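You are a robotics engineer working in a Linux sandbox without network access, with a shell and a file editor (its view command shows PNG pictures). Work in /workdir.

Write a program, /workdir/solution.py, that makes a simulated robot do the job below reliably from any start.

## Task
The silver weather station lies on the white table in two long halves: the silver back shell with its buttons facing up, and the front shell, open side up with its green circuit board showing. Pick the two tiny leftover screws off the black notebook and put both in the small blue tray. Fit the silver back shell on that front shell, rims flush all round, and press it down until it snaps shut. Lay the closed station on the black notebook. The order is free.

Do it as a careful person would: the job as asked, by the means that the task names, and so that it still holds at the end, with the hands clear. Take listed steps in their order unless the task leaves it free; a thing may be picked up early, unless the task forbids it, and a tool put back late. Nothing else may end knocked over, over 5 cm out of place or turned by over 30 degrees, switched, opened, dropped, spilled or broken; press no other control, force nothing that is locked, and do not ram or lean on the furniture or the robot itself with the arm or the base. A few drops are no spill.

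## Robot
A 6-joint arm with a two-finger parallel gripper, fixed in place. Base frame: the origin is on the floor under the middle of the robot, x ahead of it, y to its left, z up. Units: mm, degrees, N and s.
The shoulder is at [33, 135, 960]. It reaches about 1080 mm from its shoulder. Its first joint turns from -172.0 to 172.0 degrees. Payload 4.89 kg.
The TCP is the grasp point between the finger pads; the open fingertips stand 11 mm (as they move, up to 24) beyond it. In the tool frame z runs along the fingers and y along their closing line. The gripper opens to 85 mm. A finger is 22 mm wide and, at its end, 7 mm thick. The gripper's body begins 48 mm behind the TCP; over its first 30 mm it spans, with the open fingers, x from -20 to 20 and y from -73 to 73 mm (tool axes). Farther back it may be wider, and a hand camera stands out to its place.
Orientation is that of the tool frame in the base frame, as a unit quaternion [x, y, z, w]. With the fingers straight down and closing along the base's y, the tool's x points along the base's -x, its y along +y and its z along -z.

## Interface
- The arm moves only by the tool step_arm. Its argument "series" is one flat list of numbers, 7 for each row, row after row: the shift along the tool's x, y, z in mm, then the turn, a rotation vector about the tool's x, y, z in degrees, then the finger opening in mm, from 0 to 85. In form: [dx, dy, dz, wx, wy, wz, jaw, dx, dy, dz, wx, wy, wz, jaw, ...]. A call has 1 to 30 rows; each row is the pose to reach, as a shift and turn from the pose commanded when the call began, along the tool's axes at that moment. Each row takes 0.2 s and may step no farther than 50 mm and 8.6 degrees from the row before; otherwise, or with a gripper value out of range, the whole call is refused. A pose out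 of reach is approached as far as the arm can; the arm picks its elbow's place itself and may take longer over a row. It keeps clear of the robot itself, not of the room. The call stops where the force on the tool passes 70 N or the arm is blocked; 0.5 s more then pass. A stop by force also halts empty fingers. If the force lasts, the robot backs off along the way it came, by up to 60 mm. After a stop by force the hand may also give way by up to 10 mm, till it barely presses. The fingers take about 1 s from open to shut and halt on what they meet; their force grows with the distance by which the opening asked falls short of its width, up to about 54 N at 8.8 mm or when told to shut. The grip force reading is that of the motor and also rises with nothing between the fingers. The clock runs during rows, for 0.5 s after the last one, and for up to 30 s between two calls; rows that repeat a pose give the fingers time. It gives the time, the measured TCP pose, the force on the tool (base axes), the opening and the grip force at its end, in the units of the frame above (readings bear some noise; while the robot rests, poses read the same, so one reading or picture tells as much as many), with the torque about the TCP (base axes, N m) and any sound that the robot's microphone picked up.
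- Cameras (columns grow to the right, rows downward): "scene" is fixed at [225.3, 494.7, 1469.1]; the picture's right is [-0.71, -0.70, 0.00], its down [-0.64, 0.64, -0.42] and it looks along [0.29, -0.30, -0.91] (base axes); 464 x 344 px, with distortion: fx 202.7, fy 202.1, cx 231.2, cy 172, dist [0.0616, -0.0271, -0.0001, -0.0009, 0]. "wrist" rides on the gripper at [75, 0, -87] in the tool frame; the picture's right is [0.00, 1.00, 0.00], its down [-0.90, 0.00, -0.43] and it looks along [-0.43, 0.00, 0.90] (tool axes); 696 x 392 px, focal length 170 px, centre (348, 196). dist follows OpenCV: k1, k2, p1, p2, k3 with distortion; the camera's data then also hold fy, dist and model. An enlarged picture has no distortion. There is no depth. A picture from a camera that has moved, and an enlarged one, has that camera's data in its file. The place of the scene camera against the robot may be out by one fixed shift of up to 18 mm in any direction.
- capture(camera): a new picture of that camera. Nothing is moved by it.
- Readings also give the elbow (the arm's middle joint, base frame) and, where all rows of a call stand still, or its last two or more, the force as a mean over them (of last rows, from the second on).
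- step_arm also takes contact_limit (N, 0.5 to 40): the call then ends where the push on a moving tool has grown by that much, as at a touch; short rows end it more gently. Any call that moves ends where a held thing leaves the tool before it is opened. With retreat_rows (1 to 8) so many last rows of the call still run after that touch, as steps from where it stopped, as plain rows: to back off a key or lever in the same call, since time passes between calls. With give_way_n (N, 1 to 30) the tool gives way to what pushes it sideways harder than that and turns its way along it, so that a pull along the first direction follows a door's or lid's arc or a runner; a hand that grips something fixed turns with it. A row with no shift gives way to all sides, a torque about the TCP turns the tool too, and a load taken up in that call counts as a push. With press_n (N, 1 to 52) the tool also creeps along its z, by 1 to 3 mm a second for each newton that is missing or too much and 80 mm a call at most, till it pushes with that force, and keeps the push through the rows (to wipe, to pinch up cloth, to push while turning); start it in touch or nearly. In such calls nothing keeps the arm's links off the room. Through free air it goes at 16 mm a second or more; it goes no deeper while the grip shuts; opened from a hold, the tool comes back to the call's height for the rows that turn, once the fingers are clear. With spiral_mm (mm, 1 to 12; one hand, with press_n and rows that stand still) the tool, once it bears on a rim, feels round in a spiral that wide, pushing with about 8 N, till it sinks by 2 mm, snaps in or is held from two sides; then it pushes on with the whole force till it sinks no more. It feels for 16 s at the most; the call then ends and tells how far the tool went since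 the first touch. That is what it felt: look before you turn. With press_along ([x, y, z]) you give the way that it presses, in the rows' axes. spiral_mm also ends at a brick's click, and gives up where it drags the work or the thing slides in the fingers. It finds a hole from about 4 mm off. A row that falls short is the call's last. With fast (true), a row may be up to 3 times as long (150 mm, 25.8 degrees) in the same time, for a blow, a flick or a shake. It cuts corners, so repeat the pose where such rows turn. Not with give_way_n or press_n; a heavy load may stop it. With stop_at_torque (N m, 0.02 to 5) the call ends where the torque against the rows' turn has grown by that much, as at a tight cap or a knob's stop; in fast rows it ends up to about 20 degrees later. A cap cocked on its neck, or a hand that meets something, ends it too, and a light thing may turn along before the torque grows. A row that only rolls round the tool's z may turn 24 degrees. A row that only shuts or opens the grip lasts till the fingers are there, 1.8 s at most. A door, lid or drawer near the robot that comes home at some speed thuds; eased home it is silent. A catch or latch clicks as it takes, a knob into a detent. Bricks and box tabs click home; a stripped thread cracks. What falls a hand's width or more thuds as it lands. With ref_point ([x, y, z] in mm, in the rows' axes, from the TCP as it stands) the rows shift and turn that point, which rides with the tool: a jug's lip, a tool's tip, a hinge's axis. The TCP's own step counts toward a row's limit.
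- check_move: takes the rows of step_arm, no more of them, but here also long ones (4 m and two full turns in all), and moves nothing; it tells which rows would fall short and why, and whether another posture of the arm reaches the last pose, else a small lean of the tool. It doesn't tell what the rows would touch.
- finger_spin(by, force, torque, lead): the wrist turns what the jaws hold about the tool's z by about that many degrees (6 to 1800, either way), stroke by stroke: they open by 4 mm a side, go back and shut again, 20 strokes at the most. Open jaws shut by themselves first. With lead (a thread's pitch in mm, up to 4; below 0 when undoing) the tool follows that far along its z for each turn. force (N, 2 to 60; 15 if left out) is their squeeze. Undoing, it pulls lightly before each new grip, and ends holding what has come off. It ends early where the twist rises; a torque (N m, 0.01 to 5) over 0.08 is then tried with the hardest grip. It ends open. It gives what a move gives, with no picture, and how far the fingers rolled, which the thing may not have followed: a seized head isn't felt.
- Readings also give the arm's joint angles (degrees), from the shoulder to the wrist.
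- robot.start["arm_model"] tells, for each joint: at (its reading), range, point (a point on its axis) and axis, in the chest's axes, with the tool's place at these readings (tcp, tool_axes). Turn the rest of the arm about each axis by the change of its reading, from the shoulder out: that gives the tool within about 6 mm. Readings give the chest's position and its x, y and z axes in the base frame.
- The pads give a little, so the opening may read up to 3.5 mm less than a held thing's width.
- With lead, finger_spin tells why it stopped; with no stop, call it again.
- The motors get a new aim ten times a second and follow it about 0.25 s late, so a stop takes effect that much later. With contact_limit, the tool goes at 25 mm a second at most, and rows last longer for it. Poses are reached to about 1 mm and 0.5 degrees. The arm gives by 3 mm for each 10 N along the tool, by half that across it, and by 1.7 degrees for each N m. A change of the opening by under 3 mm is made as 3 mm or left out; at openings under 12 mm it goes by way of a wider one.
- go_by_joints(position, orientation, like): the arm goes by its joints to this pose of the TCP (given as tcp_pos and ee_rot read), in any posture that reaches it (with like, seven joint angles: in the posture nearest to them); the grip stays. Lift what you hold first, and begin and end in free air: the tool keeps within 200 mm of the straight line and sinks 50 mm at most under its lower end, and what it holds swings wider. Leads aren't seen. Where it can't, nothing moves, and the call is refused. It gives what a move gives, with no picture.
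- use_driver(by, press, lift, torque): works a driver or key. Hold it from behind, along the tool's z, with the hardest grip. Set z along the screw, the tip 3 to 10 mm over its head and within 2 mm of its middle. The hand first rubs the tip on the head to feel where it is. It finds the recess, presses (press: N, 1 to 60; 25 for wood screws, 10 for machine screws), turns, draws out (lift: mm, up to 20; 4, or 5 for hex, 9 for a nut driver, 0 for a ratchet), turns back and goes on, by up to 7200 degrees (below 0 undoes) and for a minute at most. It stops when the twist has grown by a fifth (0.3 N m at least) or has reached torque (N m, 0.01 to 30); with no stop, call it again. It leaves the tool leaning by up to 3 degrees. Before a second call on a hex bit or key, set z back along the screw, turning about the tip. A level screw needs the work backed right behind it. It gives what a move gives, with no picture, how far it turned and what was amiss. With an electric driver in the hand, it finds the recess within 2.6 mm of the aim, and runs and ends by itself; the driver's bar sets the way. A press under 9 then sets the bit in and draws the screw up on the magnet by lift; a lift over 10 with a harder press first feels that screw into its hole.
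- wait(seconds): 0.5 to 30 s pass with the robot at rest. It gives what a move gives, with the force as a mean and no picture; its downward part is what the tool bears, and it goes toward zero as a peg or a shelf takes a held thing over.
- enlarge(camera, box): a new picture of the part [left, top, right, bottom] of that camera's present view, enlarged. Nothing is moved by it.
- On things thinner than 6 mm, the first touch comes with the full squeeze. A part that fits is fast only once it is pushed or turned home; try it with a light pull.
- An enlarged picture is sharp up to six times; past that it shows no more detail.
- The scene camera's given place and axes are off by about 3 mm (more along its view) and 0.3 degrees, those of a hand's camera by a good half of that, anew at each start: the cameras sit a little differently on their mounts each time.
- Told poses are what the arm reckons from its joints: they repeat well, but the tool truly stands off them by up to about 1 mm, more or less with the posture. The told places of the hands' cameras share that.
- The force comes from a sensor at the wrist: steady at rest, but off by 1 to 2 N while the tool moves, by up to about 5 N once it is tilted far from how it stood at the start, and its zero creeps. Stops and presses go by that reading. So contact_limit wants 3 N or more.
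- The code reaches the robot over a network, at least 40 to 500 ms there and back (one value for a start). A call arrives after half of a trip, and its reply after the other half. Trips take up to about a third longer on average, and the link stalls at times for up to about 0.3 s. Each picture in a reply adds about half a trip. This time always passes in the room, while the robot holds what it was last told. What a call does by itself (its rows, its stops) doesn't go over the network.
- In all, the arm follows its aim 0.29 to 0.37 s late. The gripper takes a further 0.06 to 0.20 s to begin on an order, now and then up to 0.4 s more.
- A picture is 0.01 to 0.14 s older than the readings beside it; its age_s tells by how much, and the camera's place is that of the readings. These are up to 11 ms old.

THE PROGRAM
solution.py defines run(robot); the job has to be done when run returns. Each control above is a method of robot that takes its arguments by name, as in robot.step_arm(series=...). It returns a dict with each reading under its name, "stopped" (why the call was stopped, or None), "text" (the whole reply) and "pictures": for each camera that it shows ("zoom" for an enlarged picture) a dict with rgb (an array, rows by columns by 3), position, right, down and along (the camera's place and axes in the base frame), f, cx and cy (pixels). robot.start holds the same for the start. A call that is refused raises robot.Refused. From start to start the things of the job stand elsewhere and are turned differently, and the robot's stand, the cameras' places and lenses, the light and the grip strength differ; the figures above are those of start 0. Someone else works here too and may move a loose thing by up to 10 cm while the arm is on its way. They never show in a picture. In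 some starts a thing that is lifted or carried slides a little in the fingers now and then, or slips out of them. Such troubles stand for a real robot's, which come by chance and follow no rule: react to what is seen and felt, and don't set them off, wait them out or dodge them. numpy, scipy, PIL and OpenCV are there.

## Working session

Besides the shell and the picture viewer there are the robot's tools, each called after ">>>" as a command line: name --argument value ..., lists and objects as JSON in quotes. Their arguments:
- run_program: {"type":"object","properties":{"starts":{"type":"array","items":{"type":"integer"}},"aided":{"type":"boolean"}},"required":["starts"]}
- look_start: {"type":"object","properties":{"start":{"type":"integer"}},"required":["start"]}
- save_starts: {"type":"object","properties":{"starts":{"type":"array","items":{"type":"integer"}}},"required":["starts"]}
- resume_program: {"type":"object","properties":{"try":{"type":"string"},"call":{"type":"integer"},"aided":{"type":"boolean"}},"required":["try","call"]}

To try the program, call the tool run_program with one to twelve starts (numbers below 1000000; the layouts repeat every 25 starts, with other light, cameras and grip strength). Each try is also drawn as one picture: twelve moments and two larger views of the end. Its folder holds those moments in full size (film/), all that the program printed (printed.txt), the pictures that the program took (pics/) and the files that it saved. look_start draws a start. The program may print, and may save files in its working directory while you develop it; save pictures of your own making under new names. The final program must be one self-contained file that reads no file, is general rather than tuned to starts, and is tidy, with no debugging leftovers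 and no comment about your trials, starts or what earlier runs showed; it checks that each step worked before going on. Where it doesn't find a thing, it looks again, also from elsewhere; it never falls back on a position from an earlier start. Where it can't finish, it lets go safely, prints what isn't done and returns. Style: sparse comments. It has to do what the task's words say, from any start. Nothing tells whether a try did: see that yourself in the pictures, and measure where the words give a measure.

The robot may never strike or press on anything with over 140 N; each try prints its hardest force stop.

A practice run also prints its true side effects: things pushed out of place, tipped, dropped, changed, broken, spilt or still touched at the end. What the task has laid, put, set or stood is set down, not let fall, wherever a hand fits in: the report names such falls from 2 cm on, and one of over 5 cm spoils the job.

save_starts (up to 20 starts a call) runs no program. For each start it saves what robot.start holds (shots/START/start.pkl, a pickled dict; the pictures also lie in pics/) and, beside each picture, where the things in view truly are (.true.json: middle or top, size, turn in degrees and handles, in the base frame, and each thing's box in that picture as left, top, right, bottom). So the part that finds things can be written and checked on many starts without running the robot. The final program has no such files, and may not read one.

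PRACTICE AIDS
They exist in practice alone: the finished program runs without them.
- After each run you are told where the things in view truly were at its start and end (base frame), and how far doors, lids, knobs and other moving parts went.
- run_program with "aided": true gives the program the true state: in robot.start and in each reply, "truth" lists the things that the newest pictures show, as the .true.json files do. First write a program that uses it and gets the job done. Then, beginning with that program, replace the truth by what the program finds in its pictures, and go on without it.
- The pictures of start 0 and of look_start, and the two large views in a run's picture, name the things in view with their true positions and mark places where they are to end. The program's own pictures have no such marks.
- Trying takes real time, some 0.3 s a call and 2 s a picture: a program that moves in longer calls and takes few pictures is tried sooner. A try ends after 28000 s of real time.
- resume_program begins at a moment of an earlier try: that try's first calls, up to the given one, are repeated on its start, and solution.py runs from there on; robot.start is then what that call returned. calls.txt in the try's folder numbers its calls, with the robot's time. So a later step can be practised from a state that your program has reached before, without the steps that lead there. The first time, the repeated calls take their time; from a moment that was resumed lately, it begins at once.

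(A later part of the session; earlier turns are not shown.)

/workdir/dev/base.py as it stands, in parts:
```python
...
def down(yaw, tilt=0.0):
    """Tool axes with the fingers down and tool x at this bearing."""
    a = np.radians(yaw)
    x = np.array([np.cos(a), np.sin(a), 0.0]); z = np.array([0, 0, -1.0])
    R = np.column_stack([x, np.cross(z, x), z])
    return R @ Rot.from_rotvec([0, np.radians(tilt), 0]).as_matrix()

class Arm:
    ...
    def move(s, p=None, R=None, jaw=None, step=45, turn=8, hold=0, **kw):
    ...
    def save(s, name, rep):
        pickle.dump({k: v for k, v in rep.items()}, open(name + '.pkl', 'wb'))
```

>>> run_program --starts '[0]' --aided true

```text
start 0: the program ran to its end; ended at 12 s after 20 calls; force stops 0; side effects: none; picture: runs/004_start0/film.png
truly, at the start (base frame, mm): screw tray middle [720.0, 652.0, 770.0], turned -144.0 degrees; silver weather station middle [566.0, 495.0, 767.0], turned -45.0 degrees; notebook middle [750.0, 283.0, 766.0], turned 45.0 degrees
truly, at the end (base frame, mm): case screw middle [793.0, 276.0, 774.0], turned -45.0 degrees; screw tray middle [720.0, 652.0, 770.0], turned -144.0 degrees; case screw middle [701.0, 283.0, 774.0], turned -45.0 degrees; silver weather station middle [566.0, 495.0, 767.0], turned -45.0 degrees; notebook middle [750.0, 283.0, 766.0], turned 45.0 degrees; silver station talk button middle [649.0, 411.0, 768.0], slid to -0.0 (shut 0.0, open 1.0); stand cord middle [865.0, 501.0, 765.0]; charger second slot spring middle [965.0, 474.0, 783.0], slid to -0.0 (shut 0.0, open 2.0); charger start button middle [1031.0, 416.0, 788.0], slid to -0.0 (shut 0.0, open 1.0); battery charger middle [1015.0, 449.0, 773.0], turned -41.0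 degrees; charger first slot spring middle [983.0, 494.0, 783.0], slid to -0.0 (shut 0.0, open 2.0); stand adapter plug middle [1190.0, 196.0, 890.0], turned -135.0 degrees; battery charger cord middle [1189.0, 325.0, 779.0]; sponge middle [1131.0, 502.0, 776.0]
truly, parts that move: silver station hour button slides from 0 (shut) to 1 (open) mm: -0 at the start, -0 to -0 on the way, -0 at the end; silver station alarm button slides from 0 (shut) to 1 (open) mm: -0 at the start, -0 to -0 on the way, -0 at the end; silver station unit button slides from 0 (shut) to 1 (open) mm: -0 at the start, -0 to -0 on the way, -0 at the end; silver station channel button slides from 0 (shut) to 1 (open) mm: -0 at the start, -0 to -0 on the way, -0 at the end; grey station talk button slides from 0 (shut) to 1 (open) mm: -0 at the start, -0 to -0 on the way, -0 at the end; silver station talk button slides from 0 (shut) to 1 (open) mm: -0 at the start, -0 to -0 on the way, -0 at the end; sensor channel switch slides from 0 (shut) to 16 (open) mm: 0 at the start, 0 to 0 on the way, 0 at the end; sensor send button slides from 0 (shut) to 1 (open) mm: -0 at the start, -0 to -0 on the way, -0 at the end
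[355.7, 707.3, 969.2]), 'right': array([ 0.7052,  0.709 , -0.0009]), 'down': array([ 0.709 , -0.7052,  0.004 ]), 'along': array([ 0.0021, -0.0035, -1.    ]), 'f': 556.0, 'cx': 348.0, 'cy': -0.0, 'age_s': 0.053, 'rgb': (392, 696, 3)}
{'position': array([355.7, 707.3, 969.2]), 'right': array([ 0.7052,  0.709 , -0.0009]), 'down': array([ 0.709 , -0.7052,  0.004 ]), 'along': array([ 0.0021, -0.0035, -1.    ]), 'f': 1021.2, 'cx': 348.0, 'cy': 199.0, 'age_s': 0.026, 'rgb': (392, 696, 3)}
time_s: 11.5
tcp_pos: [772.0, 260.5, 859.3]
ee_rot: [0.372, 0.901, 0.085, -0.205]
contact_force: [-0.8, -1.1, -0.3]
ft_torque: [0.14, -0.05, -0.13]
opening: 85.3
finger_force: 0.0
joint angles: [3.8, 50.8, 0.0, 57.2, 90.3, 71.0, 45.7]
elbow: [387.9, 28.9, 1229.1]
joints allow a turn about the tool's z of: [130.0, -220.0]
chest position: [0.0, 0.0, 959.9]
chest axes: [[1.0, -0.0002, 0.0], [0.0002, 1.0, 0.0], [0.0, 0.0, 1.0]]
N taken 0.4338359832763672
[('screw tray', [720.0, 652.0, 770.0]), ('silver weather station', [566.0, 495.0, 767.0]), ('notebook', [750.0, 283.0, 766.0]), ('silver station talk button', [649.0, 411.0, 768.0]), ('stand cord', [865.0, 501.0, 765.0]), ('charger second slot spring', [965.0, 474.0, 783.0]), ('charger start button', [1031.0, 416.0, 788.0]), ('battery charger', [1015.0, 449.0, 773.0]), ('charger first slot spring', [983.0, 494.0, 783.0]), ('stand adapter plug', [1190.0, 196.0, 890.0]), ('battery charger cord', [1189.0, 325.0, 779.0]), ('sponge', [1131.0, 502.0, 776.0])]
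{'position': array([752.2, 281.8, 969.7]), 'right': array([0.7059, 0.7083, 0.0017]), 'down': array([ 0.7083, -0.7059, -0.0034]), 'along': array([-0.0012,  0.0036, -1.    ]), 'f': 256.6, 'cx': 348.0, 'cy': 196.0, 'age_s': 0.04, 'rgb': (392, 696, 3)}
{'position': array([752.5, 282. , 969.4]), 'right': array([0.7055, 0.7087, 0.0009]), 'down': array([ 0.7087, -0.7055, -0.0037]), 'along': array([-0.002 ,  0.0032, -1.    ]), 'f': 556.0, 'cx': 348.0, 'cy': 392.0, 'age_s': 0.046, 'rgb': (392, 696, 3)}
{'position': array([751.9, 282. , 969.7]), 'right': array([0.7056, 0.7086, 0.0011]), 'down': array([ 0.7086, -0.7056, -0.0036]), 'along': array([-0.0018,  0.0033, -1.    ]), 'f': 556.0, 'cx': 348.0, 'cy': -0.0, 'age_s': 0.033, 'rgb': (392, 696, 3)}
{'position': array([752. , 281.9, 969.8]), 'right': array([0.7057, 0.7085, 0.0013]), 'down': array([ 0.7085, -0.7057, -0.0034]), 'along': array([-0.0016,  0.0033, -1.    ]), 'f': 1021.2, 'cx': 348.0, 'cy': 199.0, 'age_s': 0.02, 'rgb': (392, 696, 3)}
```

```bash
cd /workdir && ls -R runs/004_start0 | head -80; cat runs/004_start0/calls.txt; head -c 5000 runs/004_start0/printed.txt
```

```text
runs/004_start0:
B.pkl
B_z0.pkl
B_z1.pkl
B_z2.pkl
B_z3.pkl
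F.pkl
F_z0.pkl
F_z1.pkl
F_z2.pkl
F_z3.pkl
N.pkl
N_z0.pkl
N_z1.pkl
N_z2.pkl
N_z3.pkl
calls.txt
film
film.png
over.pkl
pics
printed.txt
solution.py

runs/004_start0/film:
00_0s.png
01_0s.png
02_0s.png
03_7s.png
04_7s.png
05_7s.png
06_7s.png
07_7s.png
08_7s.png
09_12s.png
10_12s.png
11_12s.png

runs/004_start0/pics:
000_scene.json
000_scene.png
000_wrist.json
000_wrist.png
002_wrist.json
002_wrist.png
004_wrist.json
004_wrist.png
005_zoom.json
005_zoom.png
006_zoom.json
006_zoom.png
007_zoom.json
007_zoom.png
008_zoom.json
008_zoom.png
011_wrist.json
011_wrist.png
012_zoom.json
012_zoom.png
013_zoom.json
013_zoom.png
014_zoom.json
014_zoom.png
015_zoom.json
015_zoom.png
017_wrist.json
017_wrist.png
018_zoom.json
018_zoom.png
019_zoom.json
019_zoom.png
020_zoom.json
020_zoom.png
021_zoom.json
021_zoom.png
1 2.1 s step_arm
2 2.1 s capture
3 3.9 s step_arm
4 3.9 s capture
5 4.1 s enlarge
6 4.2 s enlarge
7 4.3 s enlarge
8 4.5 s enlarge
9 7.5 s step_arm
10 7.5 s capture
11 7.7 s enlarge
12 7.8 s enlarge
13 7.9 s enlarge
14 8.0 s enlarge
15 11.5 s step_arm
16 11.6 s capture
17 11.8 s enlarge
18 11.9 s enlarge
19 12.0 s enlarge
20 12.1 s enlarge
dict_keys(['screw tray', 'silver weather station', 'notebook'])
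time_s: 2.1
tcp_pos: [565.8, 495.2, 1050.1]
ee_rot: [0.384, 0.923, -0.001, -0.001]
contact_force: [-0.7, -0.2, -0.1]
ft_torque: [0.04, -0.12, 0.0]
opening: 85.3
finger_force: 0.1
joint angles: [33.5, 28.9, 0.0, 66.8, 95.6, 89.9, 78.6]
elbow: [227.9, 119.0, 1331.9]
joints allow a turn about the tool's z of: [90.0, -250.0]
chest position: [-0.1, 0.0, 959.9]
chest axes: [[1.0, 0.0001, 0.0001], [-0.0001, 1.0, 0.0], [-0.0001, 0.0, 1.0]] dict_keys([])
over taken 0.4138519763946533
[('screw tray', [720.0, 652.0, 770.0]), ('silver weather station', [566.0, 495.0, 767.0]), ('notebook', [750.0, 283.0, 766.0]), ('silver station back shell', [354.0, 707.0, 770.0]), ('stand cord', [865.0, 501.0, 765.0])]
time_s: 3.9
tcp_pos: [587.5, 473.7, 859.6]
ee_rot: [0.372, 0.902, 0.082, -0.203]
contact_force: [-0.9, -1.2, -0.2]
ft_torque: [0.15, -0.07, -0.14]
opening: 85.3
finger_force: 0.1
joint angles: [23.0, 39.5, 0.0, 79.8, 109.0, 66.7, 65.8]
elbow: [305.9, 112.0, 1288.2]
joints allow a turn about the tool's z of: [110.0, -240.0]
chest position: [0.0, 0.0, 959.9]
chest axes: [[1.0, -0.0001, 0.0], [0.0001, 1.0, 0.0], [0.0, 0.0, 1.0]]
F taken 0.38404154777526855
[('screw tray', [720.0, 652.0, 770.0]), ('silver weather station', [566.0, 495.0, 767.0]), ('notebook', [750.0, 283.0, 766.0]), ('stand cord', [865.0, 501.0, 765.0]), ('silver station back shell', [354.0, 707.0, 770.0]), ('grey station talk button', [769.0, 791.0, 786.0]), ('grey station battery cover', [873.0, 719.0, 762.0]), ('silver station battery cover', [303.0, 758.0, 779.0]), ('battery charger', [1015.0, 449.0, 773.0])]
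{'position': array([566.7, 495.2, 969. ]), 'right': array([ 0.705 ,  0.7092, -0.0016]), 'down': array([ 0.7092, -0.7051,  0.0031]), 'along': array([ 0.0011, -0.0032, -1.    ]), 'f': 256.6, 'cx': 348.0, 'cy': 196.0, 'age_s': 0.052, 'rgb': (392, 696, 3)}
{'position': array([566.6, 495.2, 969.4]), 'right': array([ 0.7048,  0.7094, -0.0014]), 'down': array([ 0.7093, -0.7049,  0.0036]), 'along': array([ 0.0016, -0.0034, -1.    ]), 'f': 556.0, 'cx': 348.0, 'cy': 392.0, 'age_s': 0.026, 'rgb': (392, 696, 3)}
{'position': array([566.5, 495.3, 969.5]), 'right': array([ 0.7048,  0.7094, -0.0014]), 'down': array([ 0.7093, -0.7049,  0.0039]), 'along': array([ 0.0018, -0.0037, -1.    ]), 'f': 556.0, 'cx': 348.0, 'cy': -0.0, 'age_s': 0.023, 'rgb': (392, 696, 3)}
{'position': array([566.5, 495.3, 969.5]), 'right': array([ 0.7048,  0.7094, -0.0015]), 'down': array([ 0.7093, -0.7048,  0.004 ]), 'along': array([ 0.0018, -0.0038, -1.    ]), 'f': 1021.2, 'cx': 348.0, 'cy': 199.0, 'age_s': 0.043, 'rgb': (392, 696, 3)}
time_s: 7.5
tcp_pos: [376.6, 685.4, 859.0]
ee_rot: [0.372, 0.902, 0.082, -0.202]
contact_force: [-0.6, -1.9, -0.4]
ft_torque: [0.25, -0.02, -0.14]
opening: 85.3
finger_force: 0.0
joint angles: [46.9, 41.1, 0.0, 80.2, 121.9, 64.8, 91.9]
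elbow: [246.1, 209.1, 1279.9]
joints allow a turn about the tool's z of: [80.0, -260.0]
chest position: [0.0, 0.0, 959.9]
chest axes: [[1.0, 0.0, 0.0], [0.0, 1.0, 0.0], [0.0, 0.0, 1.0]]
B taken 0.4660646915435791
[('screw tray', [720.0, 652.0, 770.0]), ('silver weather station', [566.0, 495.0, 767.0]), ('notebook', [750.0, 283.0, 766.0]), ('silver station hour button', [381.0, 671.0, 778.0]), ('silver station unit button', [390.0, 680.0, 778.0]), ('silver station alarm button', [373.0, 663.0, 778.0]), ('silver station channel button', [398.0, 688.0, 777.0]), ('silver station back shell', [354.0, 707.0, 770.0]), ('silver station battery cover', [303.0, 758.0, 779.0]), ('cross-head screwdriver', [449.0, 866.0, 769.0]), ('weather station stand', [603.0, 921.0, 789.0]), ('sensor channel switch', [424.0, 1024.0, 789.0]), ('sensor send button', [468.0, 1021.0, 787.0]), ('outdoor sensor', [424.0, 1039.0, 773.0]), ('sensor cover', [395.0, 1061.0, 786.0]), ('grey station front shell', [755.0, 909.0, 784.0])]
{'position': array([355.7, 707.3, 969.3]), 'right': array([ 0.7052,  0.709 , -0.0009]), 'down': array([ 0.709 , -0.7052,  0.0039]), 'along': array([ 0.0021, -0.0034, -1.    ]), 'f': 256.6, 'cx': 348.0, 'cy': 196.0, 'age_s': 0.036, 'rgb': (392, 696, 3)}
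{'position': array([355.7, 707.3, 969.2]), 'right': array([ 0.7052,  0.709 , -0.0009]), 'down': array([ 0.709 , -0.7052,  0.0039]), 'along': array([ 0.0021, -0.0035, -1.    ]), 'f': 556.0, 'cx': 348.0, 'cy': 392.0, 'age_s': 0.022, 'rgb': (392, 696, 3)}
{'position': array([355.7, 707.3, 969.2]), 'right': array([ 0.7052,  0.709 , -0.0009]), 'down': array([ 0.709 , -0.7052,  0.004 ]), 'along': array([ 0.0021, -0.0035, -1.    ]), 'f': 556.0, 'cx': 348.0, 'cy': -0.0, 'age_s': 0.053, 'rgb': (392, 696, 3)}
{'position': array([355.7, 707.3, 969.2]), 'right': array([ 0.7052,  0.709 , -0.0009]), 'down': array([ 0.709 , -0.7052,  0.004 ]), 'along': array([ 0.0021, -0.0035, -1.    ]), 'f': 1021.2, 'cx': 348.0, 'cy': 199.0, 'age_s': 0.026, 'rgb': (392, 696, 3)}
time_s: 11.5
tcp_pos: [772.0, 260.5, 859.3]
ee_rot: [0.372, 0.901, 0.08
```

View /workdir/runs/004_start0/film.png

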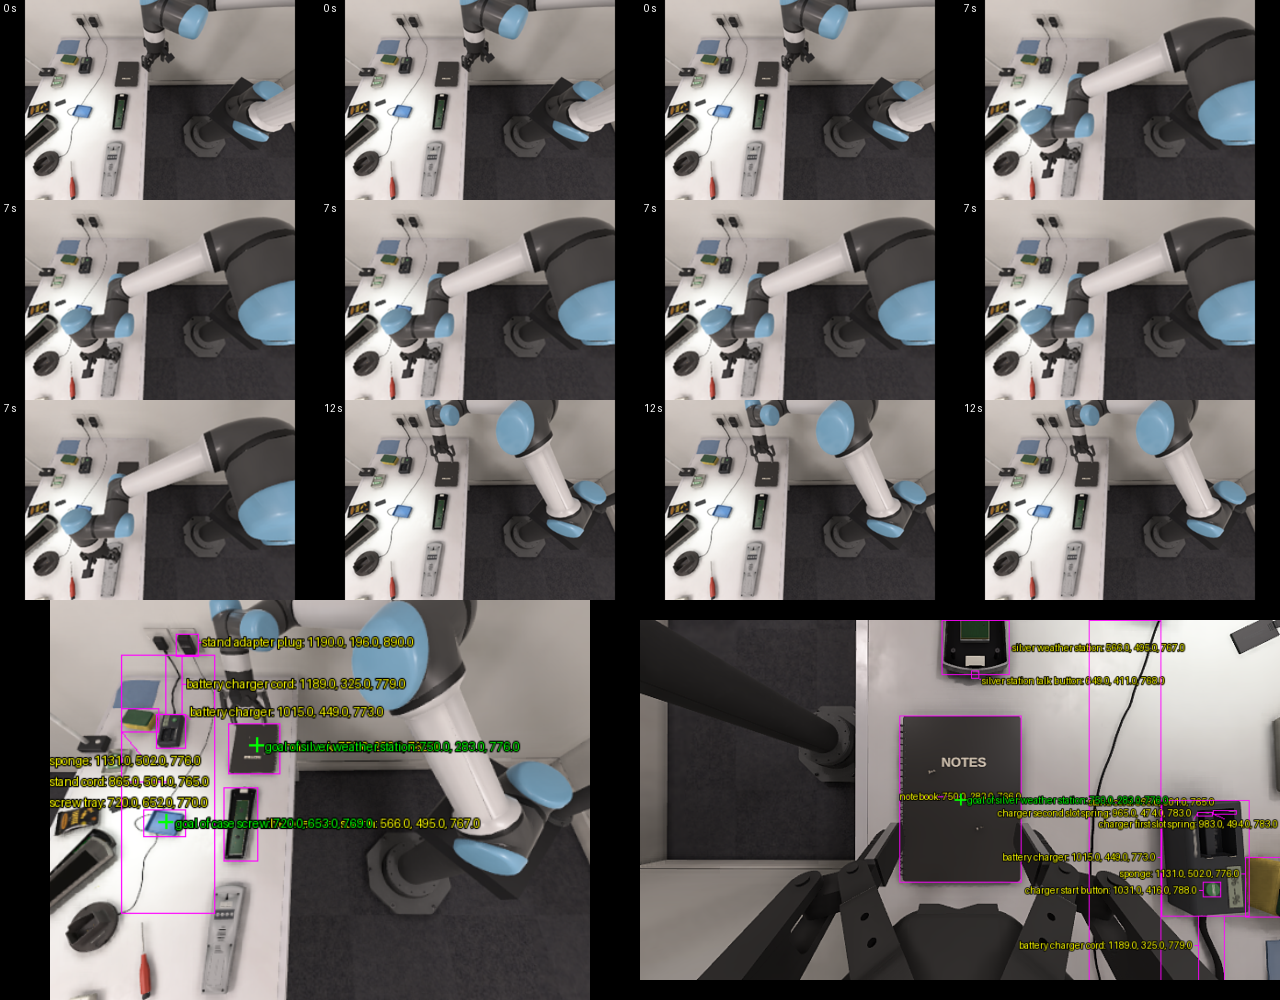

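```bash
cd /workdir && python3 -c "
import cv2,numpy as np
P='runs/004_start0/pics/'
def g(n): return cv2.imread(P+n+'.png')
cv2.imwrite('pics/a.png',np.vstack([np.hstack([g('002_wrist'),g('004_wrist')]),np.hstack([g('011_wrist'),g('017_wrist')])]))
F=np.vstack([g('006_zoom'),g('007_zoom')])[:,170:530];B=np.vstack([g('013_zoom'),g('014_zoom')])[:,170:530];N=np.vstack([g('019_zoom'),g('020_zoom')])[:,100:600]
cv2.imwrite('pics/b.png',cv2.resize(np.hstack([F,B,N]),None,fx=1.5,fy=1.5,interpolation=cv2.INTER_CUBIC))
"
python3 -c "
import pickle
for n in ['N_z1','N_z2','F_z2','B_z1']:
  d=pickle.load(open('/workdir/runs/004_start0/'+n+'.pkl','rb'));print(d.keys())
  for t in d['truth']: print(t)
"
```

```text
dict_keys(['stopped', 'text', '3.27 times; it has an f, cx and cy of its own', 'truth', 'pictures'])
{'name': 'screw tray', 'centre': [720.0, 652.0, 770.0], 'size': [90.0, 70.0, 16.0], 'yaw': -144.0, 'tilt': 2, 'foot_top_z': [760.0, 780.0]}
{'name': 'case screw', 'centre': [701.0, 283.0, 774.0], 'size': [4.0, 4.0, 9.0], 'yaw': -45.0, 'tilt': 84, 'foot_top_z': [772.0, 777.0]}
{'name': 'silver weather station', 'centre': [566.0, 495.0, 767.0], 'size': [235.0, 85.0, 14.0], 'yaw': -45.0, 'tilt': 0, 'foot_top_z': [760.0, 774.0]}
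{'name': 'notebook', 'centre': [750.0, 283.0, 766.0], 'size': [155.0, 210.0, 13.0], 'yaw': 45.0, 'tilt': 0, 'foot_top_z': [760.0, 773.0]}
{'name': 'silver station talk button', 'centre': [649.0, 411.0, 768.0], 'handles': [[650.0, 410.0, 768.0]], 'moves': 'slides', 'axis': [-0.71, 0.71, 0.0], 'now': -0.0, 'shut_open': [0.0, 1.0]}
{'name': 'stand cord', 'centre': [865.0, 501.0, 765.0], 'corners': [[583.0, 859.0, 764.0], [576.0, 841.0, 762.0], [1183.0, 203.0, 851.0], [1184.0, 203.0, 819.0]], 'top_z': 851.0}
{'name': 'charger second slot spring', 'centre': [965.0, 474.0, 783.0], 'moves': 'slides', 'axis': [-0.75, 0.66, 0.0], 'now': -0.0, 'shut_open': [0.0, 2.0]}
{'name': 'charger start button', 'centre': [1031.0, 416.0, 788.0], 'handles': [[1031.0, 416.0, 789.0]], 'moves': 'slides', 'axis': [0.0, 0.0, -1.0], 'now': -0.0, 'shut_open': [0.0, 1.0]}
{'name': 'battery charger', 'centre': [1015.0, 449.0, 773.0], 'size': [135.0, 66.0, 26.0], 'yaw': -41.0, 'tilt': 0, 'foot_top_z': [760.0, 786.0]}
{'name': 'charger first slot spring', 'centre': [983.0, 494.0, 783.0], 'moves': 'slides', 'axis': [-0.75, 0.66, 0.0], 'now': -0.0, 'shut_open': [0.0, 2.0]}
{'name': 'stand adapter plug', 'centre': [1190.0, 196.0, 890.0], 'size': [42.0, 58.0, 51.0], 'yaw': -135.0, 'tilt': 90, 'foot_top_z': [861.0, 919.0]}
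{'name': 'battery charger cord', 'centre': [1189.0, 325.0, 779.0], 'corners': [[1254.0, 266.0, 810.0], [1072.0, 412.0, 768.0], [1072.0, 412.0, 768.0], [1254.0, 266.0, 810.0]], 'top_z': 860.0}
{'name': 'sponge', 'centre': [1131.0, 502.0, 776.0], 'corners': [[1151.0, 552.0, 763.0], [1077.0, 501.0, 763.0], [1112.0, 452.0, 777.0], [1185.0, 503.0, 789.0]], 'top_z': 792.0}
dict_keys(['stopped', 'text', '3.27 times; it has an f, cx and cy of its own', 'truth', 'pictures'])
{'name': 'case screw', 'centre': [793.0, 276.0, 774.0], 'size': [4.0, 4.0, 9.0], 'yaw': -45.0, 'tilt': 84, 'foot_top_z': [772.0, 777.0]}
{'name': 'screw tray', 'centre': [720.0, 652.0, 770.0], 'size': [90.0, 70.0, 16.0], 'yaw': -144.0, 'tilt': 2, 'foot_top_z': [760.0, 780.0]}
{'name': 'silver weather station', 'centre': [566.0, 495.0, 767.0], 'size': [235.0, 85.0, 14.0], 'yaw': -45.0, 'tilt': 0, 'foot_top_z': [760.0, 774.0]}
{'name': 'notebook', 'centre': [750.0, 283.0, 766.0], 'size': [155.0, 210.0, 13.0], 'yaw': 45.0, 'tilt': 0, 'foot_top_z': [760.0, 773.0]}
{'name': 'silver station talk button', 'centre': [649.0, 411.0, 768.0], 'handles': [[650.0, 410.0, 768.0]], 'moves': 'slides', 'axis': [-0.71, 0.71, 0.0], 'now': -0.0, 'shut_open': [0.0, 1.0]}
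{'name': 'stand cord', 'centre': [865.0, 501.0, 765.0], 'corners': [[583.0, 859.0, 764.0], [576.0, 841.0, 762.0], [1183.0, 203.0, 851.0], [1184.0, 203.0, 819.0]], 'top_z': 851.0}
{'name': 'charger second slot spring', 'centre': [965.0, 474.0, 783.0], 'moves': 'slides', 'axis': [-0.75, 0.66, 0.0], 'now': -0.0, 'shut_open': [0.0, 2.0]}
{'name': 'charger start button', 'centre': [1031.0, 416.0, 788.0], 'handles': [[1031.0, 416.0, 789.0]], 'moves': 'slides', 'axis': [0.0, 0.0, -1.0], 'now': -0.0, 'shut_open': [0.0, 1.0]}
{'name': 'battery charger', 'centre': [1015.0, 449.0, 773.0], 'size': [135.0, 66.0, 26.0], 'yaw': -41.0, 'tilt': 0, 'foot_top_z': [760.0, 786.0]}
{'name': 'charger first slot spring', 'centre': [983.0, 494.0, 783.0], 'moves': 'slides', 'axis': [-0.75, 0.66, 0.0], 'now': -0.0, 'shut_open': [0.0, 2.0]}
{'name': 'stand adapter plug', 'centre': [1190.0, 196.0, 890.0], 'size': [42.0, 58.0, 51.0], 'yaw': -135.0, 'tilt': 90, 'foot_top_z': [861.0, 919.0]}
{'name': 'battery charger cord', 'centre': [1189.0, 325.0, 779.0], 'corners': [[1254.0, 266.0, 810.0], [1072.0, 412.0, 768.0], [1072.0, 412.0, 768.0], [1254.0, 266.0, 810.0]], 'top_z': 860.0}
{'name': 'sponge', 'centre': [1131.0, 502.0, 776.0], 'corners': [[1151.0, 552.0, 763.0], [1077.0, 501.0, 763.0], [1112.0, 452.0, 777.0], [1185.0, 503.0, 789.0]], 'top_z': 792.0}
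dict_keys(['stopped', 'text', '3.27 times; it has an f, cx and cy of its own', 'truth', 'pictures'])
{'name': 'screw tray', 'centre': [720.0, 652.0, 770.0], 'size': [90.0, 70.0, 16.0], 'yaw': -144.0, 'tilt': 2, 'foot_top_z': [760.0, 780.0]}
{'name': 'silver weather station', 'centre': [566.0, 495.0, 767.0], 'size': [235.0, 85.0, 14.0], 'yaw': -45.0, 'tilt': 0, 'foot_top_z': [760.0, 774.0]}
{'name': 'notebook', 'centre': [750.0, 283.0, 766.0], 'size': [155.0, 210.0, 13.0], 'yaw': 45.0, 'tilt': 0, 'foot_top_z': [760.0, 773.0]}
{'name': 'silver station talk button', 'centre': [649.0, 411.0, 768.0], 'handles': [[650.0, 410.0, 768.0]], 'moves': 'slides', 'axis': [-0.71, 0.71, 0.0], 'now': -0.0, 'shut_open': [0.0, 1.0]}
{'name': 'stand cord', 'centre': [865.0, 501.0, 765.0], 'corners': [[583.0, 859.0, 764.0], [576.0, 841.0, 762.0], [1183.0, 203.0, 851.0], [1184.0, 203.0, 819.0]], 'top_z': 851.0}
{'name': 'silver station back shell', 'centre': [354.0, 707.0, 770.0], 'size': [235.0, 85.0, 19.0], 'yaw': -45.0, 'tilt': 1, 'foot_top_z': [760.0, 781.0]}
{'name': 'grey station talk button', 'centre': [769.0, 791.0, 786.0], 'handles': [[769.0, 790.0, 786.0]], 'moves': 'slides', 'axis': [-0.11, 0.99, -0.02], 'now': -0.0, 'shut_open': [0.0, 1.0]}
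{'name': 'grey station battery cover', 'centre': [873.0, 719.0, 762.0], 'size': [62.0, 30.0, 3.0], 'yaw': -109.0, 'tilt': 0, 'foot_top_z': [760.0, 763.0]}
{'name': 'silver station battery cover', 'centre': [303.0, 758.0, 779.0], 'size': [62.0, 30.0, 3.0], 'yaw': -45.0, 'tilt': 1, 'foot_top_z': [777.0, 781.0]}
{'name': 'battery charger', 'centre': [1015.0, 449.0, 773.0], 'size': [135.0, 66.0, 26.0], 'yaw': -41.0, 'tilt': 0, 'foot_top_z': [760.0, 786.0]}
dict_keys(['stopped', 'text', '3.27 times; it has an f, cx and cy of its own', 'truth', 'pictures'])
{'name': 'screw tray', 'centre': [720.0, 652.0, 770.0], 'size': [90.0, 70.0, 16.0], 'yaw': -144.0, 'tilt': 2, 'foot_top_z': [760.0, 780.0]}
{'name': 'silver weather station', 'centre': [566.0, 495.0, 767.0], 'size': [235.0, 85.0, 14.0], 'yaw': -45.0, 'tilt': 0, 'foot_top_z': [760.0, 774.0]}
{'name': 'notebook', 'centre': [750.0, 283.0, 766.0], 'size': [155.0, 210.0, 13.0], 'yaw': 45.0, 'tilt': 0, 'foot_top_z': [760.0, 773.0]}
{'name': 'silver station hour button', 'centre': [381.0, 671.0, 778.0], 'handles': [[381.0, 671.0, 779.0]], 'moves': 'slides', 'axis': [-0.01, -0.02, -1.0], 'now': -0.0, 'shut_open': [0.0, 1.0]}
{'name': 'silver station unit button', 'centre': [390.0, 680.0, 778.0], 'handles': [[390.0, 680.0, 779.0]], 'moves': 'slides', 'axis': [-0.01, -0.02, -1.0], 'now': -0.0, 'shut_open': [0.0, 1.0]}
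{'name': 'silver station alarm button', 'centre': [373.0, 663.0, 778.0], 'handles': [[373.0, 663.0, 779.0]], 'moves': 'slides', 'axis': [-0.01, -0.02, -1.0], 'now': -0.0, 'shut_open': [0.0, 1.0]}
{'name': 'silver station channel button', 'centre': [398.0, 688.0, 777.0], 'handles': [[398.0, 688.0, 779.0]], 'moves': 'slides', 'axis': [-0.01, -0.02, -1.0], 'now': -0.0, 'shut_open': [0.0, 1.0]}
{'name': 'silver station back shell', 'centre': [354.0, 707.0, 770.0], 'size': [235.0, 85.0, 19.0], 'yaw': -45.0, 'tilt': 1, 'foot_top_z': [760.0, 781.0]}
{'name': 'silver station battery cover', 'centre': [303.0, 758.0, 779.0], 'size': [62.0, 30.0, 3.0], 'yaw': -45.0, 'tilt': 1, 'foot_top_z': [777.0, 781.0]}
{'name': 'cross-head screwdriver', 'centre': [449.0, 866.0, 769.0], 'size': [165.0, 18.0, 18.0], 'yaw': -25.0, 'tilt': 0, 'foot_top_z': [760.0, 778.0]}
{'name': 'weather station stand', 'centre': [603.0, 921.0, 789.0], 'size': [113.0, 113.0, 58.0], 'yaw': -89.0, 'tilt': 0, 'foot_top_z': [760.0, 818.0]}
{'name': 'sensor channel switch', 'centre': [424.0, 1024.0, 789.0], 'handles': [[424.0, 1024.0, 789.0]], 'moves': 'slides', 'axis': [0.8, -0.6, 0.0], 'now': 0.0, 'shut_open': [0.0, 16.0]}
{'name': 'sensor send button', 'centre': [468.0, 1021.0, 787.0], 'handles': [[468.0, 1021.0, 788.0]], 'moves': 'slides', 'axis': [0.0, 0.0, -1.0], 'now': -0.0, 'shut_open': [0.0, 1.0]}
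{'name': 'outdoor sensor', 'centre': [424.0, 1039.0, 773.0], 'size': [138.0, 48.0, 26.0], 'yaw': -37.0, 'tilt': 0, 'foot_top_z': [760.0, 786.0]}
{'name': 'sensor cover', 'centre': [395.0, 1061.0, 786.0], 'size': [62.0, 30.0, 3.0], 'yaw': -37.0, 'tilt': 0, 'foot_top_z': [784.0, 787.0]}
{'name': 'grey station front shell', 'centre': [755.0, 909.0, 784.0], 'size': [235.0, 85.0, 14.0], 'yaw': -83.0, 'tilt': 172, 'foot_top_z': [769.0, 799.0]}
```

View /workdir/pics/a.png

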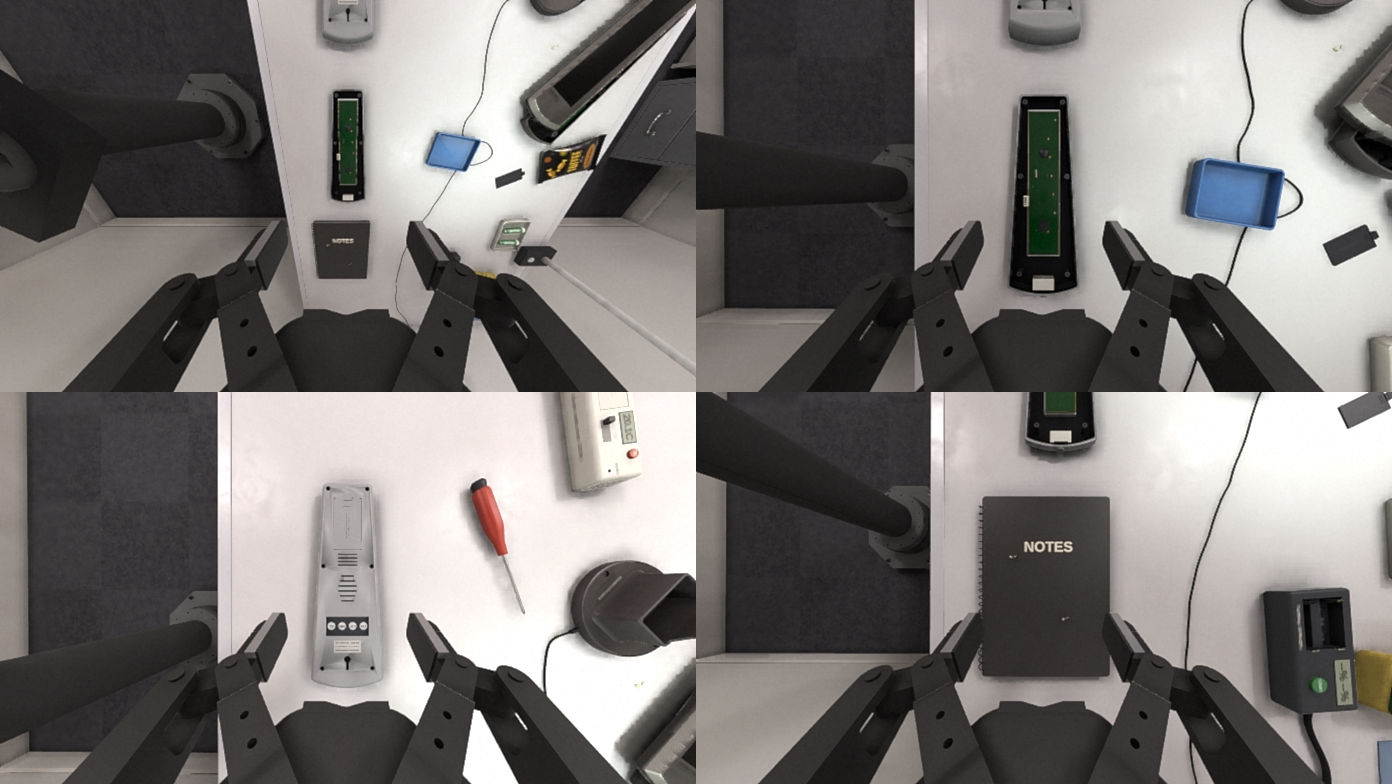

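View /workdir/pics/b.png

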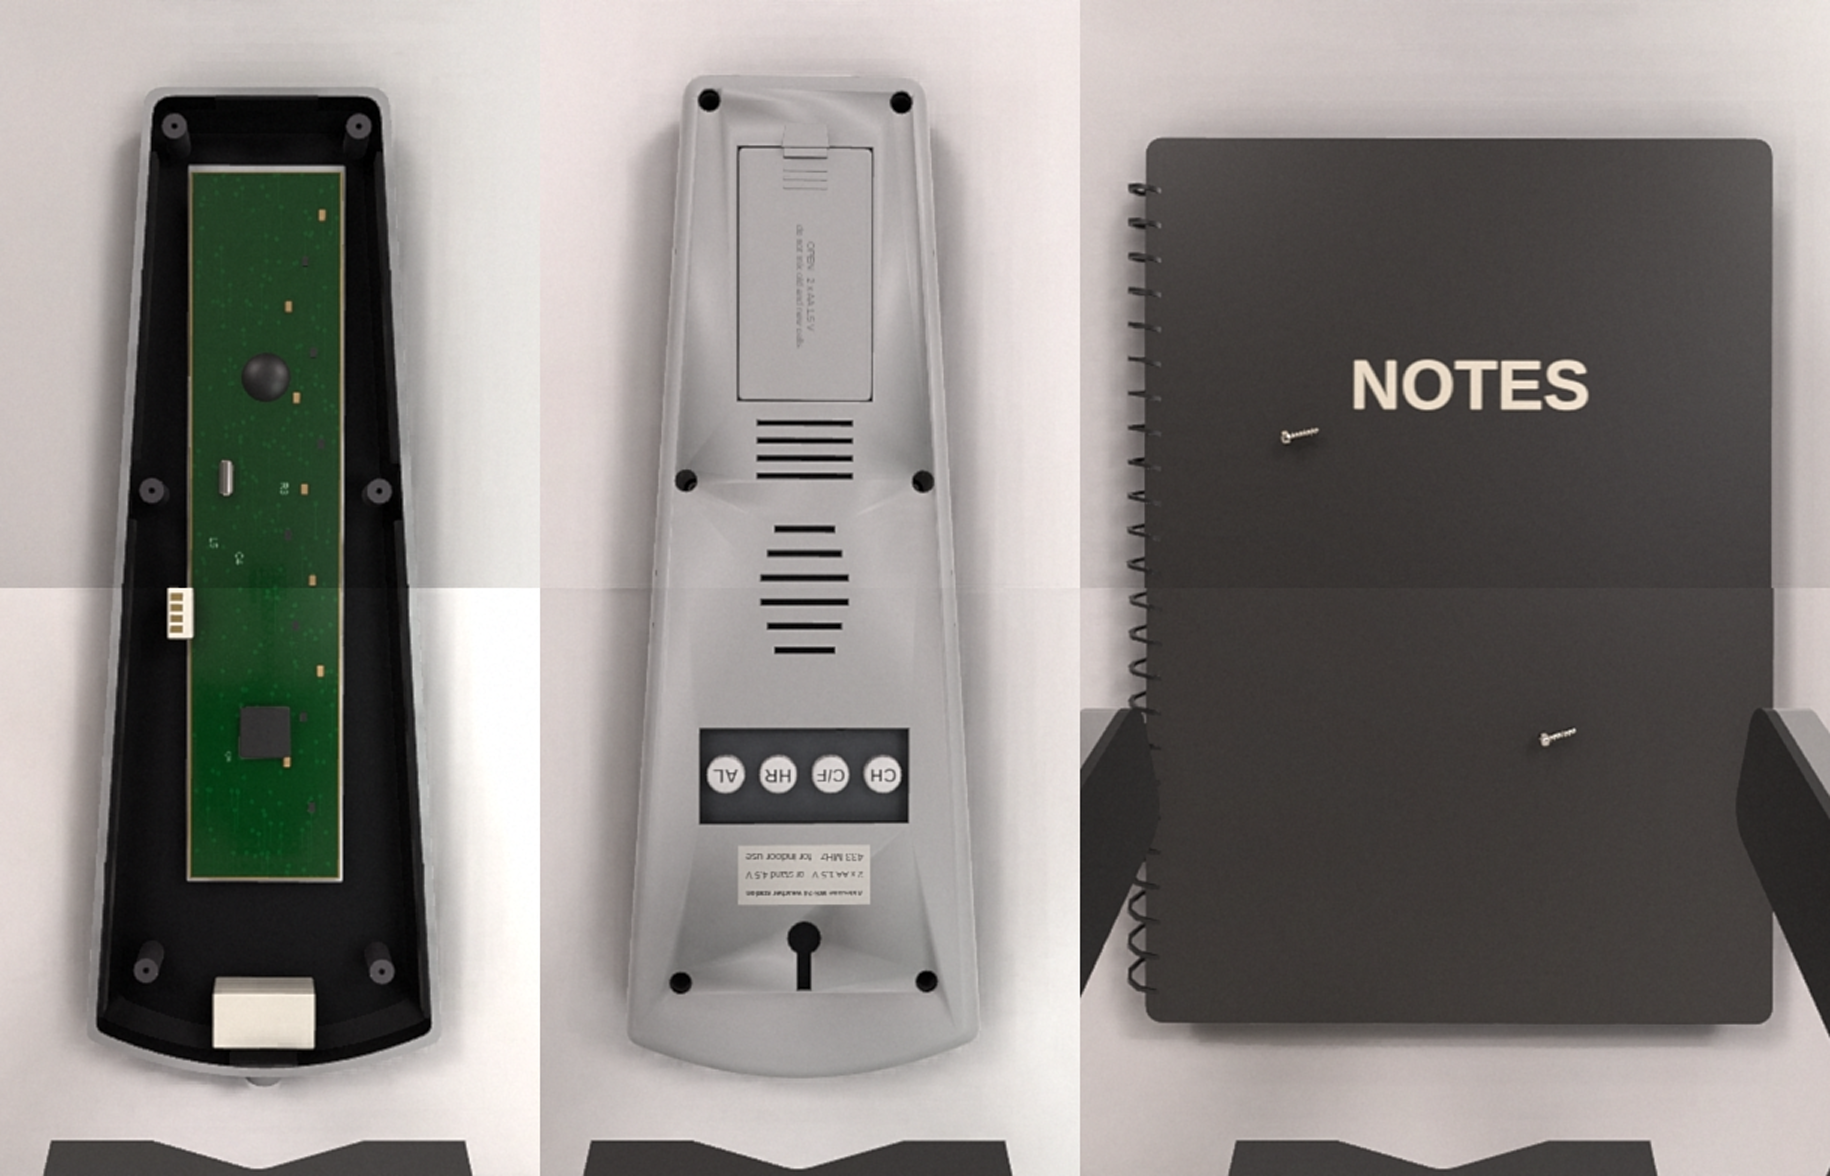

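```bash
cd /workdir && cat > dev/ex2.py <<'E'

def brief(tag, r):
    print(tag, r['time_s'], r['tcp_pos'], r['contact_force'], r['opening'], r['finger_force'], r['stopped'], [l for l in r['text'].split('\n') if not l.startswith(('time_s','tcp_pos','ee_rot','contact_f','ft_t','opening','finger_f','joint','elbow','chest'))])

def run(robot):
    a = Arm(robot)
    T = {t['name']: t for t in robot.start['truth']}
    F = np.array(T['silver weather station']['centre']); N = np.array(T['notebook']['centre'])
    def shot(tag, boxes=(), full=True):
        if full:
            r = robot.capture(camera='wrist'); a.save(tag, r)
        for i, b in enumerate(boxes):
            r = robot.enlarge(camera='wrist', box=b); a.save(f'{tag}_z{i}', r)
        return r
    R = down(135)
    P = F + [100, 0, 0] 
    P = F + np.array([-106, 106, 0]) + [70, 70, 0]
    a.move([P[0], P[1], 900], R)
    for jaw in (85, 76, 68, 50, 30, 16, 12, 0):
        brief('pre', a.move([P[0], P[1], 790], R, jaw, hold=5))
        brief('touch %d' % jaw, a.move([P[0], P[1], 765], R, jaw, step=1.0, contact_limit=3))
        brief('wait', robot.wait(seconds=0.5))
        brief('up', a.move(a.p + [0, 0, 10], hold=3))
        print('   cmd', a.p)
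    shot('shut', [[290,190,406,255]])
    a.move([P[0], P[1], 900], R, 20)
    a.move([N[0], N[1], 880], R, hold=2)
    r = shot('nb', [[290, 130, 406, 195], [290, 195, 406, 260],[248,130,448,260]])
    print([t for t in r['truth'] if 'screw' in t['name']])
E
cat dev/base.py dev/ex2.py > solution.py
```

```text
(no output)
```

>>> run_program --starts '[0]' --aided true

```text
start 0: the program ran to its end; ended at 71 s after 41 calls; force stops 0; side effects: none; picture: runs/005_start0/film.png
truly, at the start (base frame, mm): screw tray middle [720.0, 652.0, 770.0], turned -144.0 degrees; silver weather station middle [566.0, 495.0, 767.0], turned -45.0 degrees; notebook middle [750.0, 283.0, 766.0], turned 45.0 degrees
truly, at the end (base frame, mm): case screw middle [793.0, 276.0, 774.0], turned -45.0 degrees; screw tray middle [720.0, 652.0, 770.0], turned -144.0 degrees; case screw middle [701.0, 283.0, 774.0], turned -45.0 degrees; silver weather station middle [566.0, 495.0, 767.0], turned -45.0 degrees; notebook middle [750.0, 283.0, 766.0], turned 45.0 degrees; stand cord middle [865.0, 501.0, 765.0]; charger second slot spring middle [965.0, 474.0, 783.0], slid to -0.0 (shut 0.0, open 2.0); charger start button middle [1031.0, 416.0, 788.0], slid to -0.0 (shut 0.0, open 1.0); charger first slot spring middle [983.0, 494.0, 783.0], slid to -0.0 (shut 0.0, open 2.0); battery charger middle [1015.0, 449.0, 773.0], turned -41.0 degrees; stand adapter plug middle [1190.0, 196.0, 890.0], turned -135.0 degrees
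truly, parts that move: silver station channel button slides from 0 (shut) to 1 (open) mm: -0 at the start, -0 to -0 on the way, -0 at the end; silver station unit button slides from 0 (shut) to 1 (open) mm: -0 at the start, -0 to -0 on the way, -0 at the end; silver station hour button slides from 0 (shut) to 1 (open) mm: -0 at the start, -0 to -0 on the way, -0 at the end; silver station alarm button slides from 0 (shut) to 1 (open) mm: -0 at the start, -0 to -0 on the way, -0 at the end; grey station talk button slides from 0 (shut) to 1 (open) mm: -0 at the start, -0 to -0 on the way, -0 at the end; charger second slot spring slides from 0 (shut) to 2 (open) mm: -0 at the start, -0 to -0 on the way, -0 at the end; charger start button slides from 0 (shut) to 1 (open) mm: -0 at the start, -0 to -0 on the way, -0 at the end; charger first slot spring slides from 0 (shut) to 2 (open) mm: -0 at the start, -0 to -0 on the way, -0 at the end
.2 793.1]
pre 46.9 [529.0, 671.3, 790.2] [-0.7, -0.8, 0.0] 16.3 0.1 None ['mean force: [-0.65, -0.83, -0.05]']
touch 16 49.2 [529.2, 671.4, 783.8] [0.0, 0.0, 0.3] 16.3 0.0 stopped in row 9: the force on the tool changed by as much as was asked; the commanded pose now lies on the row's line, as far along as the tool got ["stopped in row 9: the force on the tool changed by as much as was asked; the commanded pose now lies on the row's line, as far along as the tool got"]
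wait 50.3 [529.2, 671.4, 783.8] [0.1, 0.0, -0.4] 16.3 0.0 None ['mean force: [-0.1, -0.11, -0.12]']
up 51.8 [529.1, 671.3, 793.3] [-0.2, 0.2, -0.5] 16.3 0.1 None ['mean force: [-0.27, 0.11, -0.59]']
   cmd [529.2 671.4 793.8]
pre 53.7 [529.9, 670.6, 790.4] [-0.7, 0.4, -0.4] 12.2 0.3 None ['mean force: [-0.62, 0.39, -0.52]']
touch 12 56.1 [529.7, 670.9, 783.9] [-0.5, -0.5, 0.5] 12.2 0.6 stopped in row 9: the force on the tool changed by as much as was asked; the commanded pose now lies on the row's line, as far along as the tool got ["stopped in row 9: the force on the tool changed by as much as was asked; the commanded pose now lies on the row's line, as far along as the tool got"]
wait 57.2 [529.8, 670.9, 783.9] [-0.4, -0.5, 0.1] 12.2 0.0 None ['mean force: [-0.47, -0.61, 0.09]']
up 58.6 [529.7, 670.6, 794.1] [-0.4, 0.4, -0.3] 12.2 0.0 None ['mean force: [-0.41, 0.37, -0.45]']
   cmd [529.7 670.9 793.9]
pre 60.5 [530.5, 671.4, 790.3] [-0.2, 0.3, -0.3] 0.0 39.6 None ['mean force: [-0.28, 0.01, -0.49]']
touch 0 63.1 [530.0, 671.1, 783.5] [0.1, -0.6, 0.2] 0.0 40.0 stopped in row 10: the force on the tool changed by as much as was asked; the commanded pose now lies on the row's line, as far along as the tool got ["stopped in row 10: the force on the tool changed by as much as was asked; the commanded pose now lies on the row's line, as far along as the tool got"]
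wait 64.2 [530.0, 671.1, 783.5] [0.2, -0.3, 0.0] 0.0 39.5 None ['mean force: [0.21, -0.38, 0.06]']
up 65.7 [530.1, 670.9, 792.9] [-0.5, 0.1, -0.8] 0.0 38.9 None ['mean force: [-0.67, 0.11, -0.59]']
   cmd [530.  671.1 793.5]
[{'name': 'case screw', 'centre': [793.0, 276.0, 774.0], 'size': [4.0, 4.0, 9.0], 'yaw': -45.0, 'tilt': 84, 'foot_top_z': [772.0, 777.0]}, {'name': 'screw tray', 'centre': [720.0, 652.0, 770.0], 'size': [90.0, 70.0, 16.0], 'yaw': -144.0, 'tilt': 2, 'foot_top_z': [760.0, 780.0]}, {'name': 'case screw', 'centre': [701.0, 283.0, 774.0], 'size': [4.0, 4.0, 9.0], 'yaw': -45.0, 'tilt': 84, 'foot_top_z': [772.0, 777.0]}]
```

```bash
cd /workdir && cut -c1-150 runs/005_start0/printed.txt; python3 -c "
import cv2,numpy as np,glob
fs=sorted(glob.glob('runs/005_start0/pics/*.png'))[2:];print(fs)
I=[cv2.imread(f) for f in fs]
cv2.imwrite('pics/a.png',np.vstack([np.hstack(I[i:i+2]) for i in range(0,6,2)]))
"
```

```text
pre 5.3 [530.2, 671.3, 789.9] [0.1, -0.5, -0.3] 85.3 0.1 None ['mean force: [0.33, -0.06, -0.41]']
touch 85 10.4 [529.7, 671.1, 770.4] [-0.2, 0.4, 0.2] 85.3 0.5 stopped in row 23: the force on the tool changed by as much as was asked; the commanded 
wait 11.5 [529.7, 671.1, 770.4] [-0.3, -0.1, -0.3] 85.3 0.6 None ['mean force: [-0.09, 0.02, -0.18]']
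up 13.0 [529.8, 671.0, 780.2] [-0.1, -0.4, -0.7] 85.3 0.0 None ['mean force: [-0.21, -0.17, -0.48]']
   cmd [529.7 671.1 780.4]
pre 14.9 [530.2, 670.3, 789.4] [0.2, 0.1, -1.0] 76.5 0.0 None ['mean force: [0.39, 0.33, -0.83]']
touch 76 19.1 [530.3, 670.5, 773.9] [-0.6, -0.2, 0.9] 76.5 0.6 stopped in row 18: the force on the tool changed by as much as was asked; the commanded
wait 20.2 [530.3, 670.6, 774.0] [-0.9, -0.1, 0.6] 76.5 0.3 None ['mean force: [-0.6, -0.41, 0.53]']
up 21.6 [530.4, 670.5, 783.7] [-0.5, -0.3, -0.1] 76.5 0.1 None ['mean force: [-0.48, -0.26, -0.2]']
   cmd [530.3 670.5 783.9]
pre 23.5 [529.7, 671.2, 790.0] [-0.1, 0.3, -0.8] 68.3 0.1 None ['mean force: [0.03, 0.2, -0.71]']
touch 68 27.5 [529.7, 671.6, 776.4] [-0.6, -0.5, 0.1] 68.3 0.3 stopped in row 17: the force on the tool changed by as much as was asked; the commanded
wait 28.5 [529.7, 671.6, 776.5] [-0.6, -0.7, -0.2] 68.3 0.4 None ['mean force: [-0.72, -0.6, -0.17]']
up 30.0 [529.8, 671.5, 786.0] [-0.1, 0.4, -0.5] 68.3 0.0 None ['mean force: [-0.26, 0.49, -0.51]']
   cmd [529.7 671.6 786.4]
pre 31.9 [530.3, 670.8, 790.1] [-0.6, 0.0, -0.8] 50.3 0.1 None ['mean force: [-0.41, 0.13, -0.79]']
touch 50 35.1 [530.0, 670.5, 780.4] [-0.4, -0.3, 0.6] 50.3 0.2 stopped in row 13: the force on the tool changed by as much as was asked; the commanded
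wait 36.1 [530.0, 670.6, 780.4] [-0.8, -0.1, 0.5] 50.3 0.0 None ['mean force: [-0.55, -0.29, 0.39]']
up 37.6 [529.8, 670.4, 790.3] [-1.0, -0.6, -0.7] 50.3 0.1 None ['mean force: [-0.94, -0.37, -0.74]']
   cmd [530.  670.5 790.4]
pre 39.9 [530.5, 671.2, 790.2] [-1.1, -0.9, -0.8] 30.3 0.2 None ['mean force: [-0.89, -0.65, -0.49]']
touch 30 42.4 [530.7, 671.2, 783.1] [-1.3, -0.5, 0.6] 30.3 0.0 stopped in row 10: the force on the tool changed by as much as was asked; the commanded
wait 43.5 [530.8, 671.2, 783.1] [-1.2, -0.2, 0.4] 30.3 0.0 None ['mean force: [-1.2, -0.39, 0.37]']
up 45.0 [530.5, 671.0, 792.3] [-0.2, -0.4, -0.4] 30.3 0.1 None ['mean force: [-0.3, -0.4, -0.48]']
   cmd [530.7 671.2 793.1]
pre 46.9 [529.0, 671.3, 790.2] [-0.7, -0.8, 0.0] 16.3 0.1 None ['mean force: [-0.65, -0.83, -0.05]']
touch 16 49.2 [529.2, 671.4, 783.8] [0.0, 0.0, 0.3] 16.3 0.0 stopped in row 9: the force on the tool changed by as much as was asked; the commanded po
wait 50.3 [529.2, 671.4, 783.8] [0.1, 0.0, -0.4] 16.3 0.0 None ['mean force: [-0.1, -0.11, -0.12]']
up 51.8 [529.1, 671.3, 793.3] [-0.2, 0.2, -0.5] 16.3 0.1 None ['mean force: [-0.27, 0.11, -0.59]']
   cmd [529.2 671.4 793.8]
pre 53.7 [529.9, 670.6, 790.4] [-0.7, 0.4, -0.4] 12.2 0.3 None ['mean force: [-0.62, 0.39, -0.52]']
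touch 12 56.1 [529.7, 670.9, 783.9] [-0.5, -0.5, 0.5] 12.2 0.6 stopped in row 9: the force on the tool changed by as much as was asked; the commanded 
wait 57.2 [529.8, 670.9, 783.9] [-0.4, -0.5, 0.1] 12.2 0.0 None ['mean force: [-0.47, -0.61, 0.09]']
up 58.6 [529.7, 670.6, 794.1] [-0.4, 0.4, -0.3] 12.2 0.0 None ['mean force: [-0.41, 0.37, -0.45]']
   cmd [529.7 670.9 793.9]
pre 60.5 [530.5, 671.4, 790.3] [-0.2, 0.3, -0.3] 0.0 39.6 None ['mean force: [-0.28, 0.01, -0.49]']
touch 0 63.1 [530.0, 671.1, 783.5] [0.1, -0.6, 0.2] 0.0 40.0 stopped in row 10: the force on the tool changed by as much as was asked; the commanded p
wait 64.2 [530.0, 671.1, 783.5] [0.2, -0.3, 0.0] 0.0 39.5 None ['mean force: [0.21, -0.38, 0.06]']
up 65.7 [530.1, 670.9, 792.9] [-0.5, 0.1, -0.8] 0.0 38.9 None ['mean force: [-0.67, 0.11, -0.59]']
   cmd [530.  671.1 793.5]
[{'name': 'case screw', 'centre': [793.0, 276.0, 774.0], 'size': [4.0, 4.0, 9.0], 'yaw': -45.0, 'tilt': 84, 'foot_top_z': [772.0, 777.0]}, {'name': 's
['runs/005_start0/pics/043_wrist.png', 'runs/005_start0/pics/044_zoom.png', 'runs/005_start0/pics/048_wrist.png', 'runs/005_start0/pics/049_zoom.png', 'runs/005_start0/pics/050_zoom.png', 'runs/005_start0/pics/051_zoom.png']
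```

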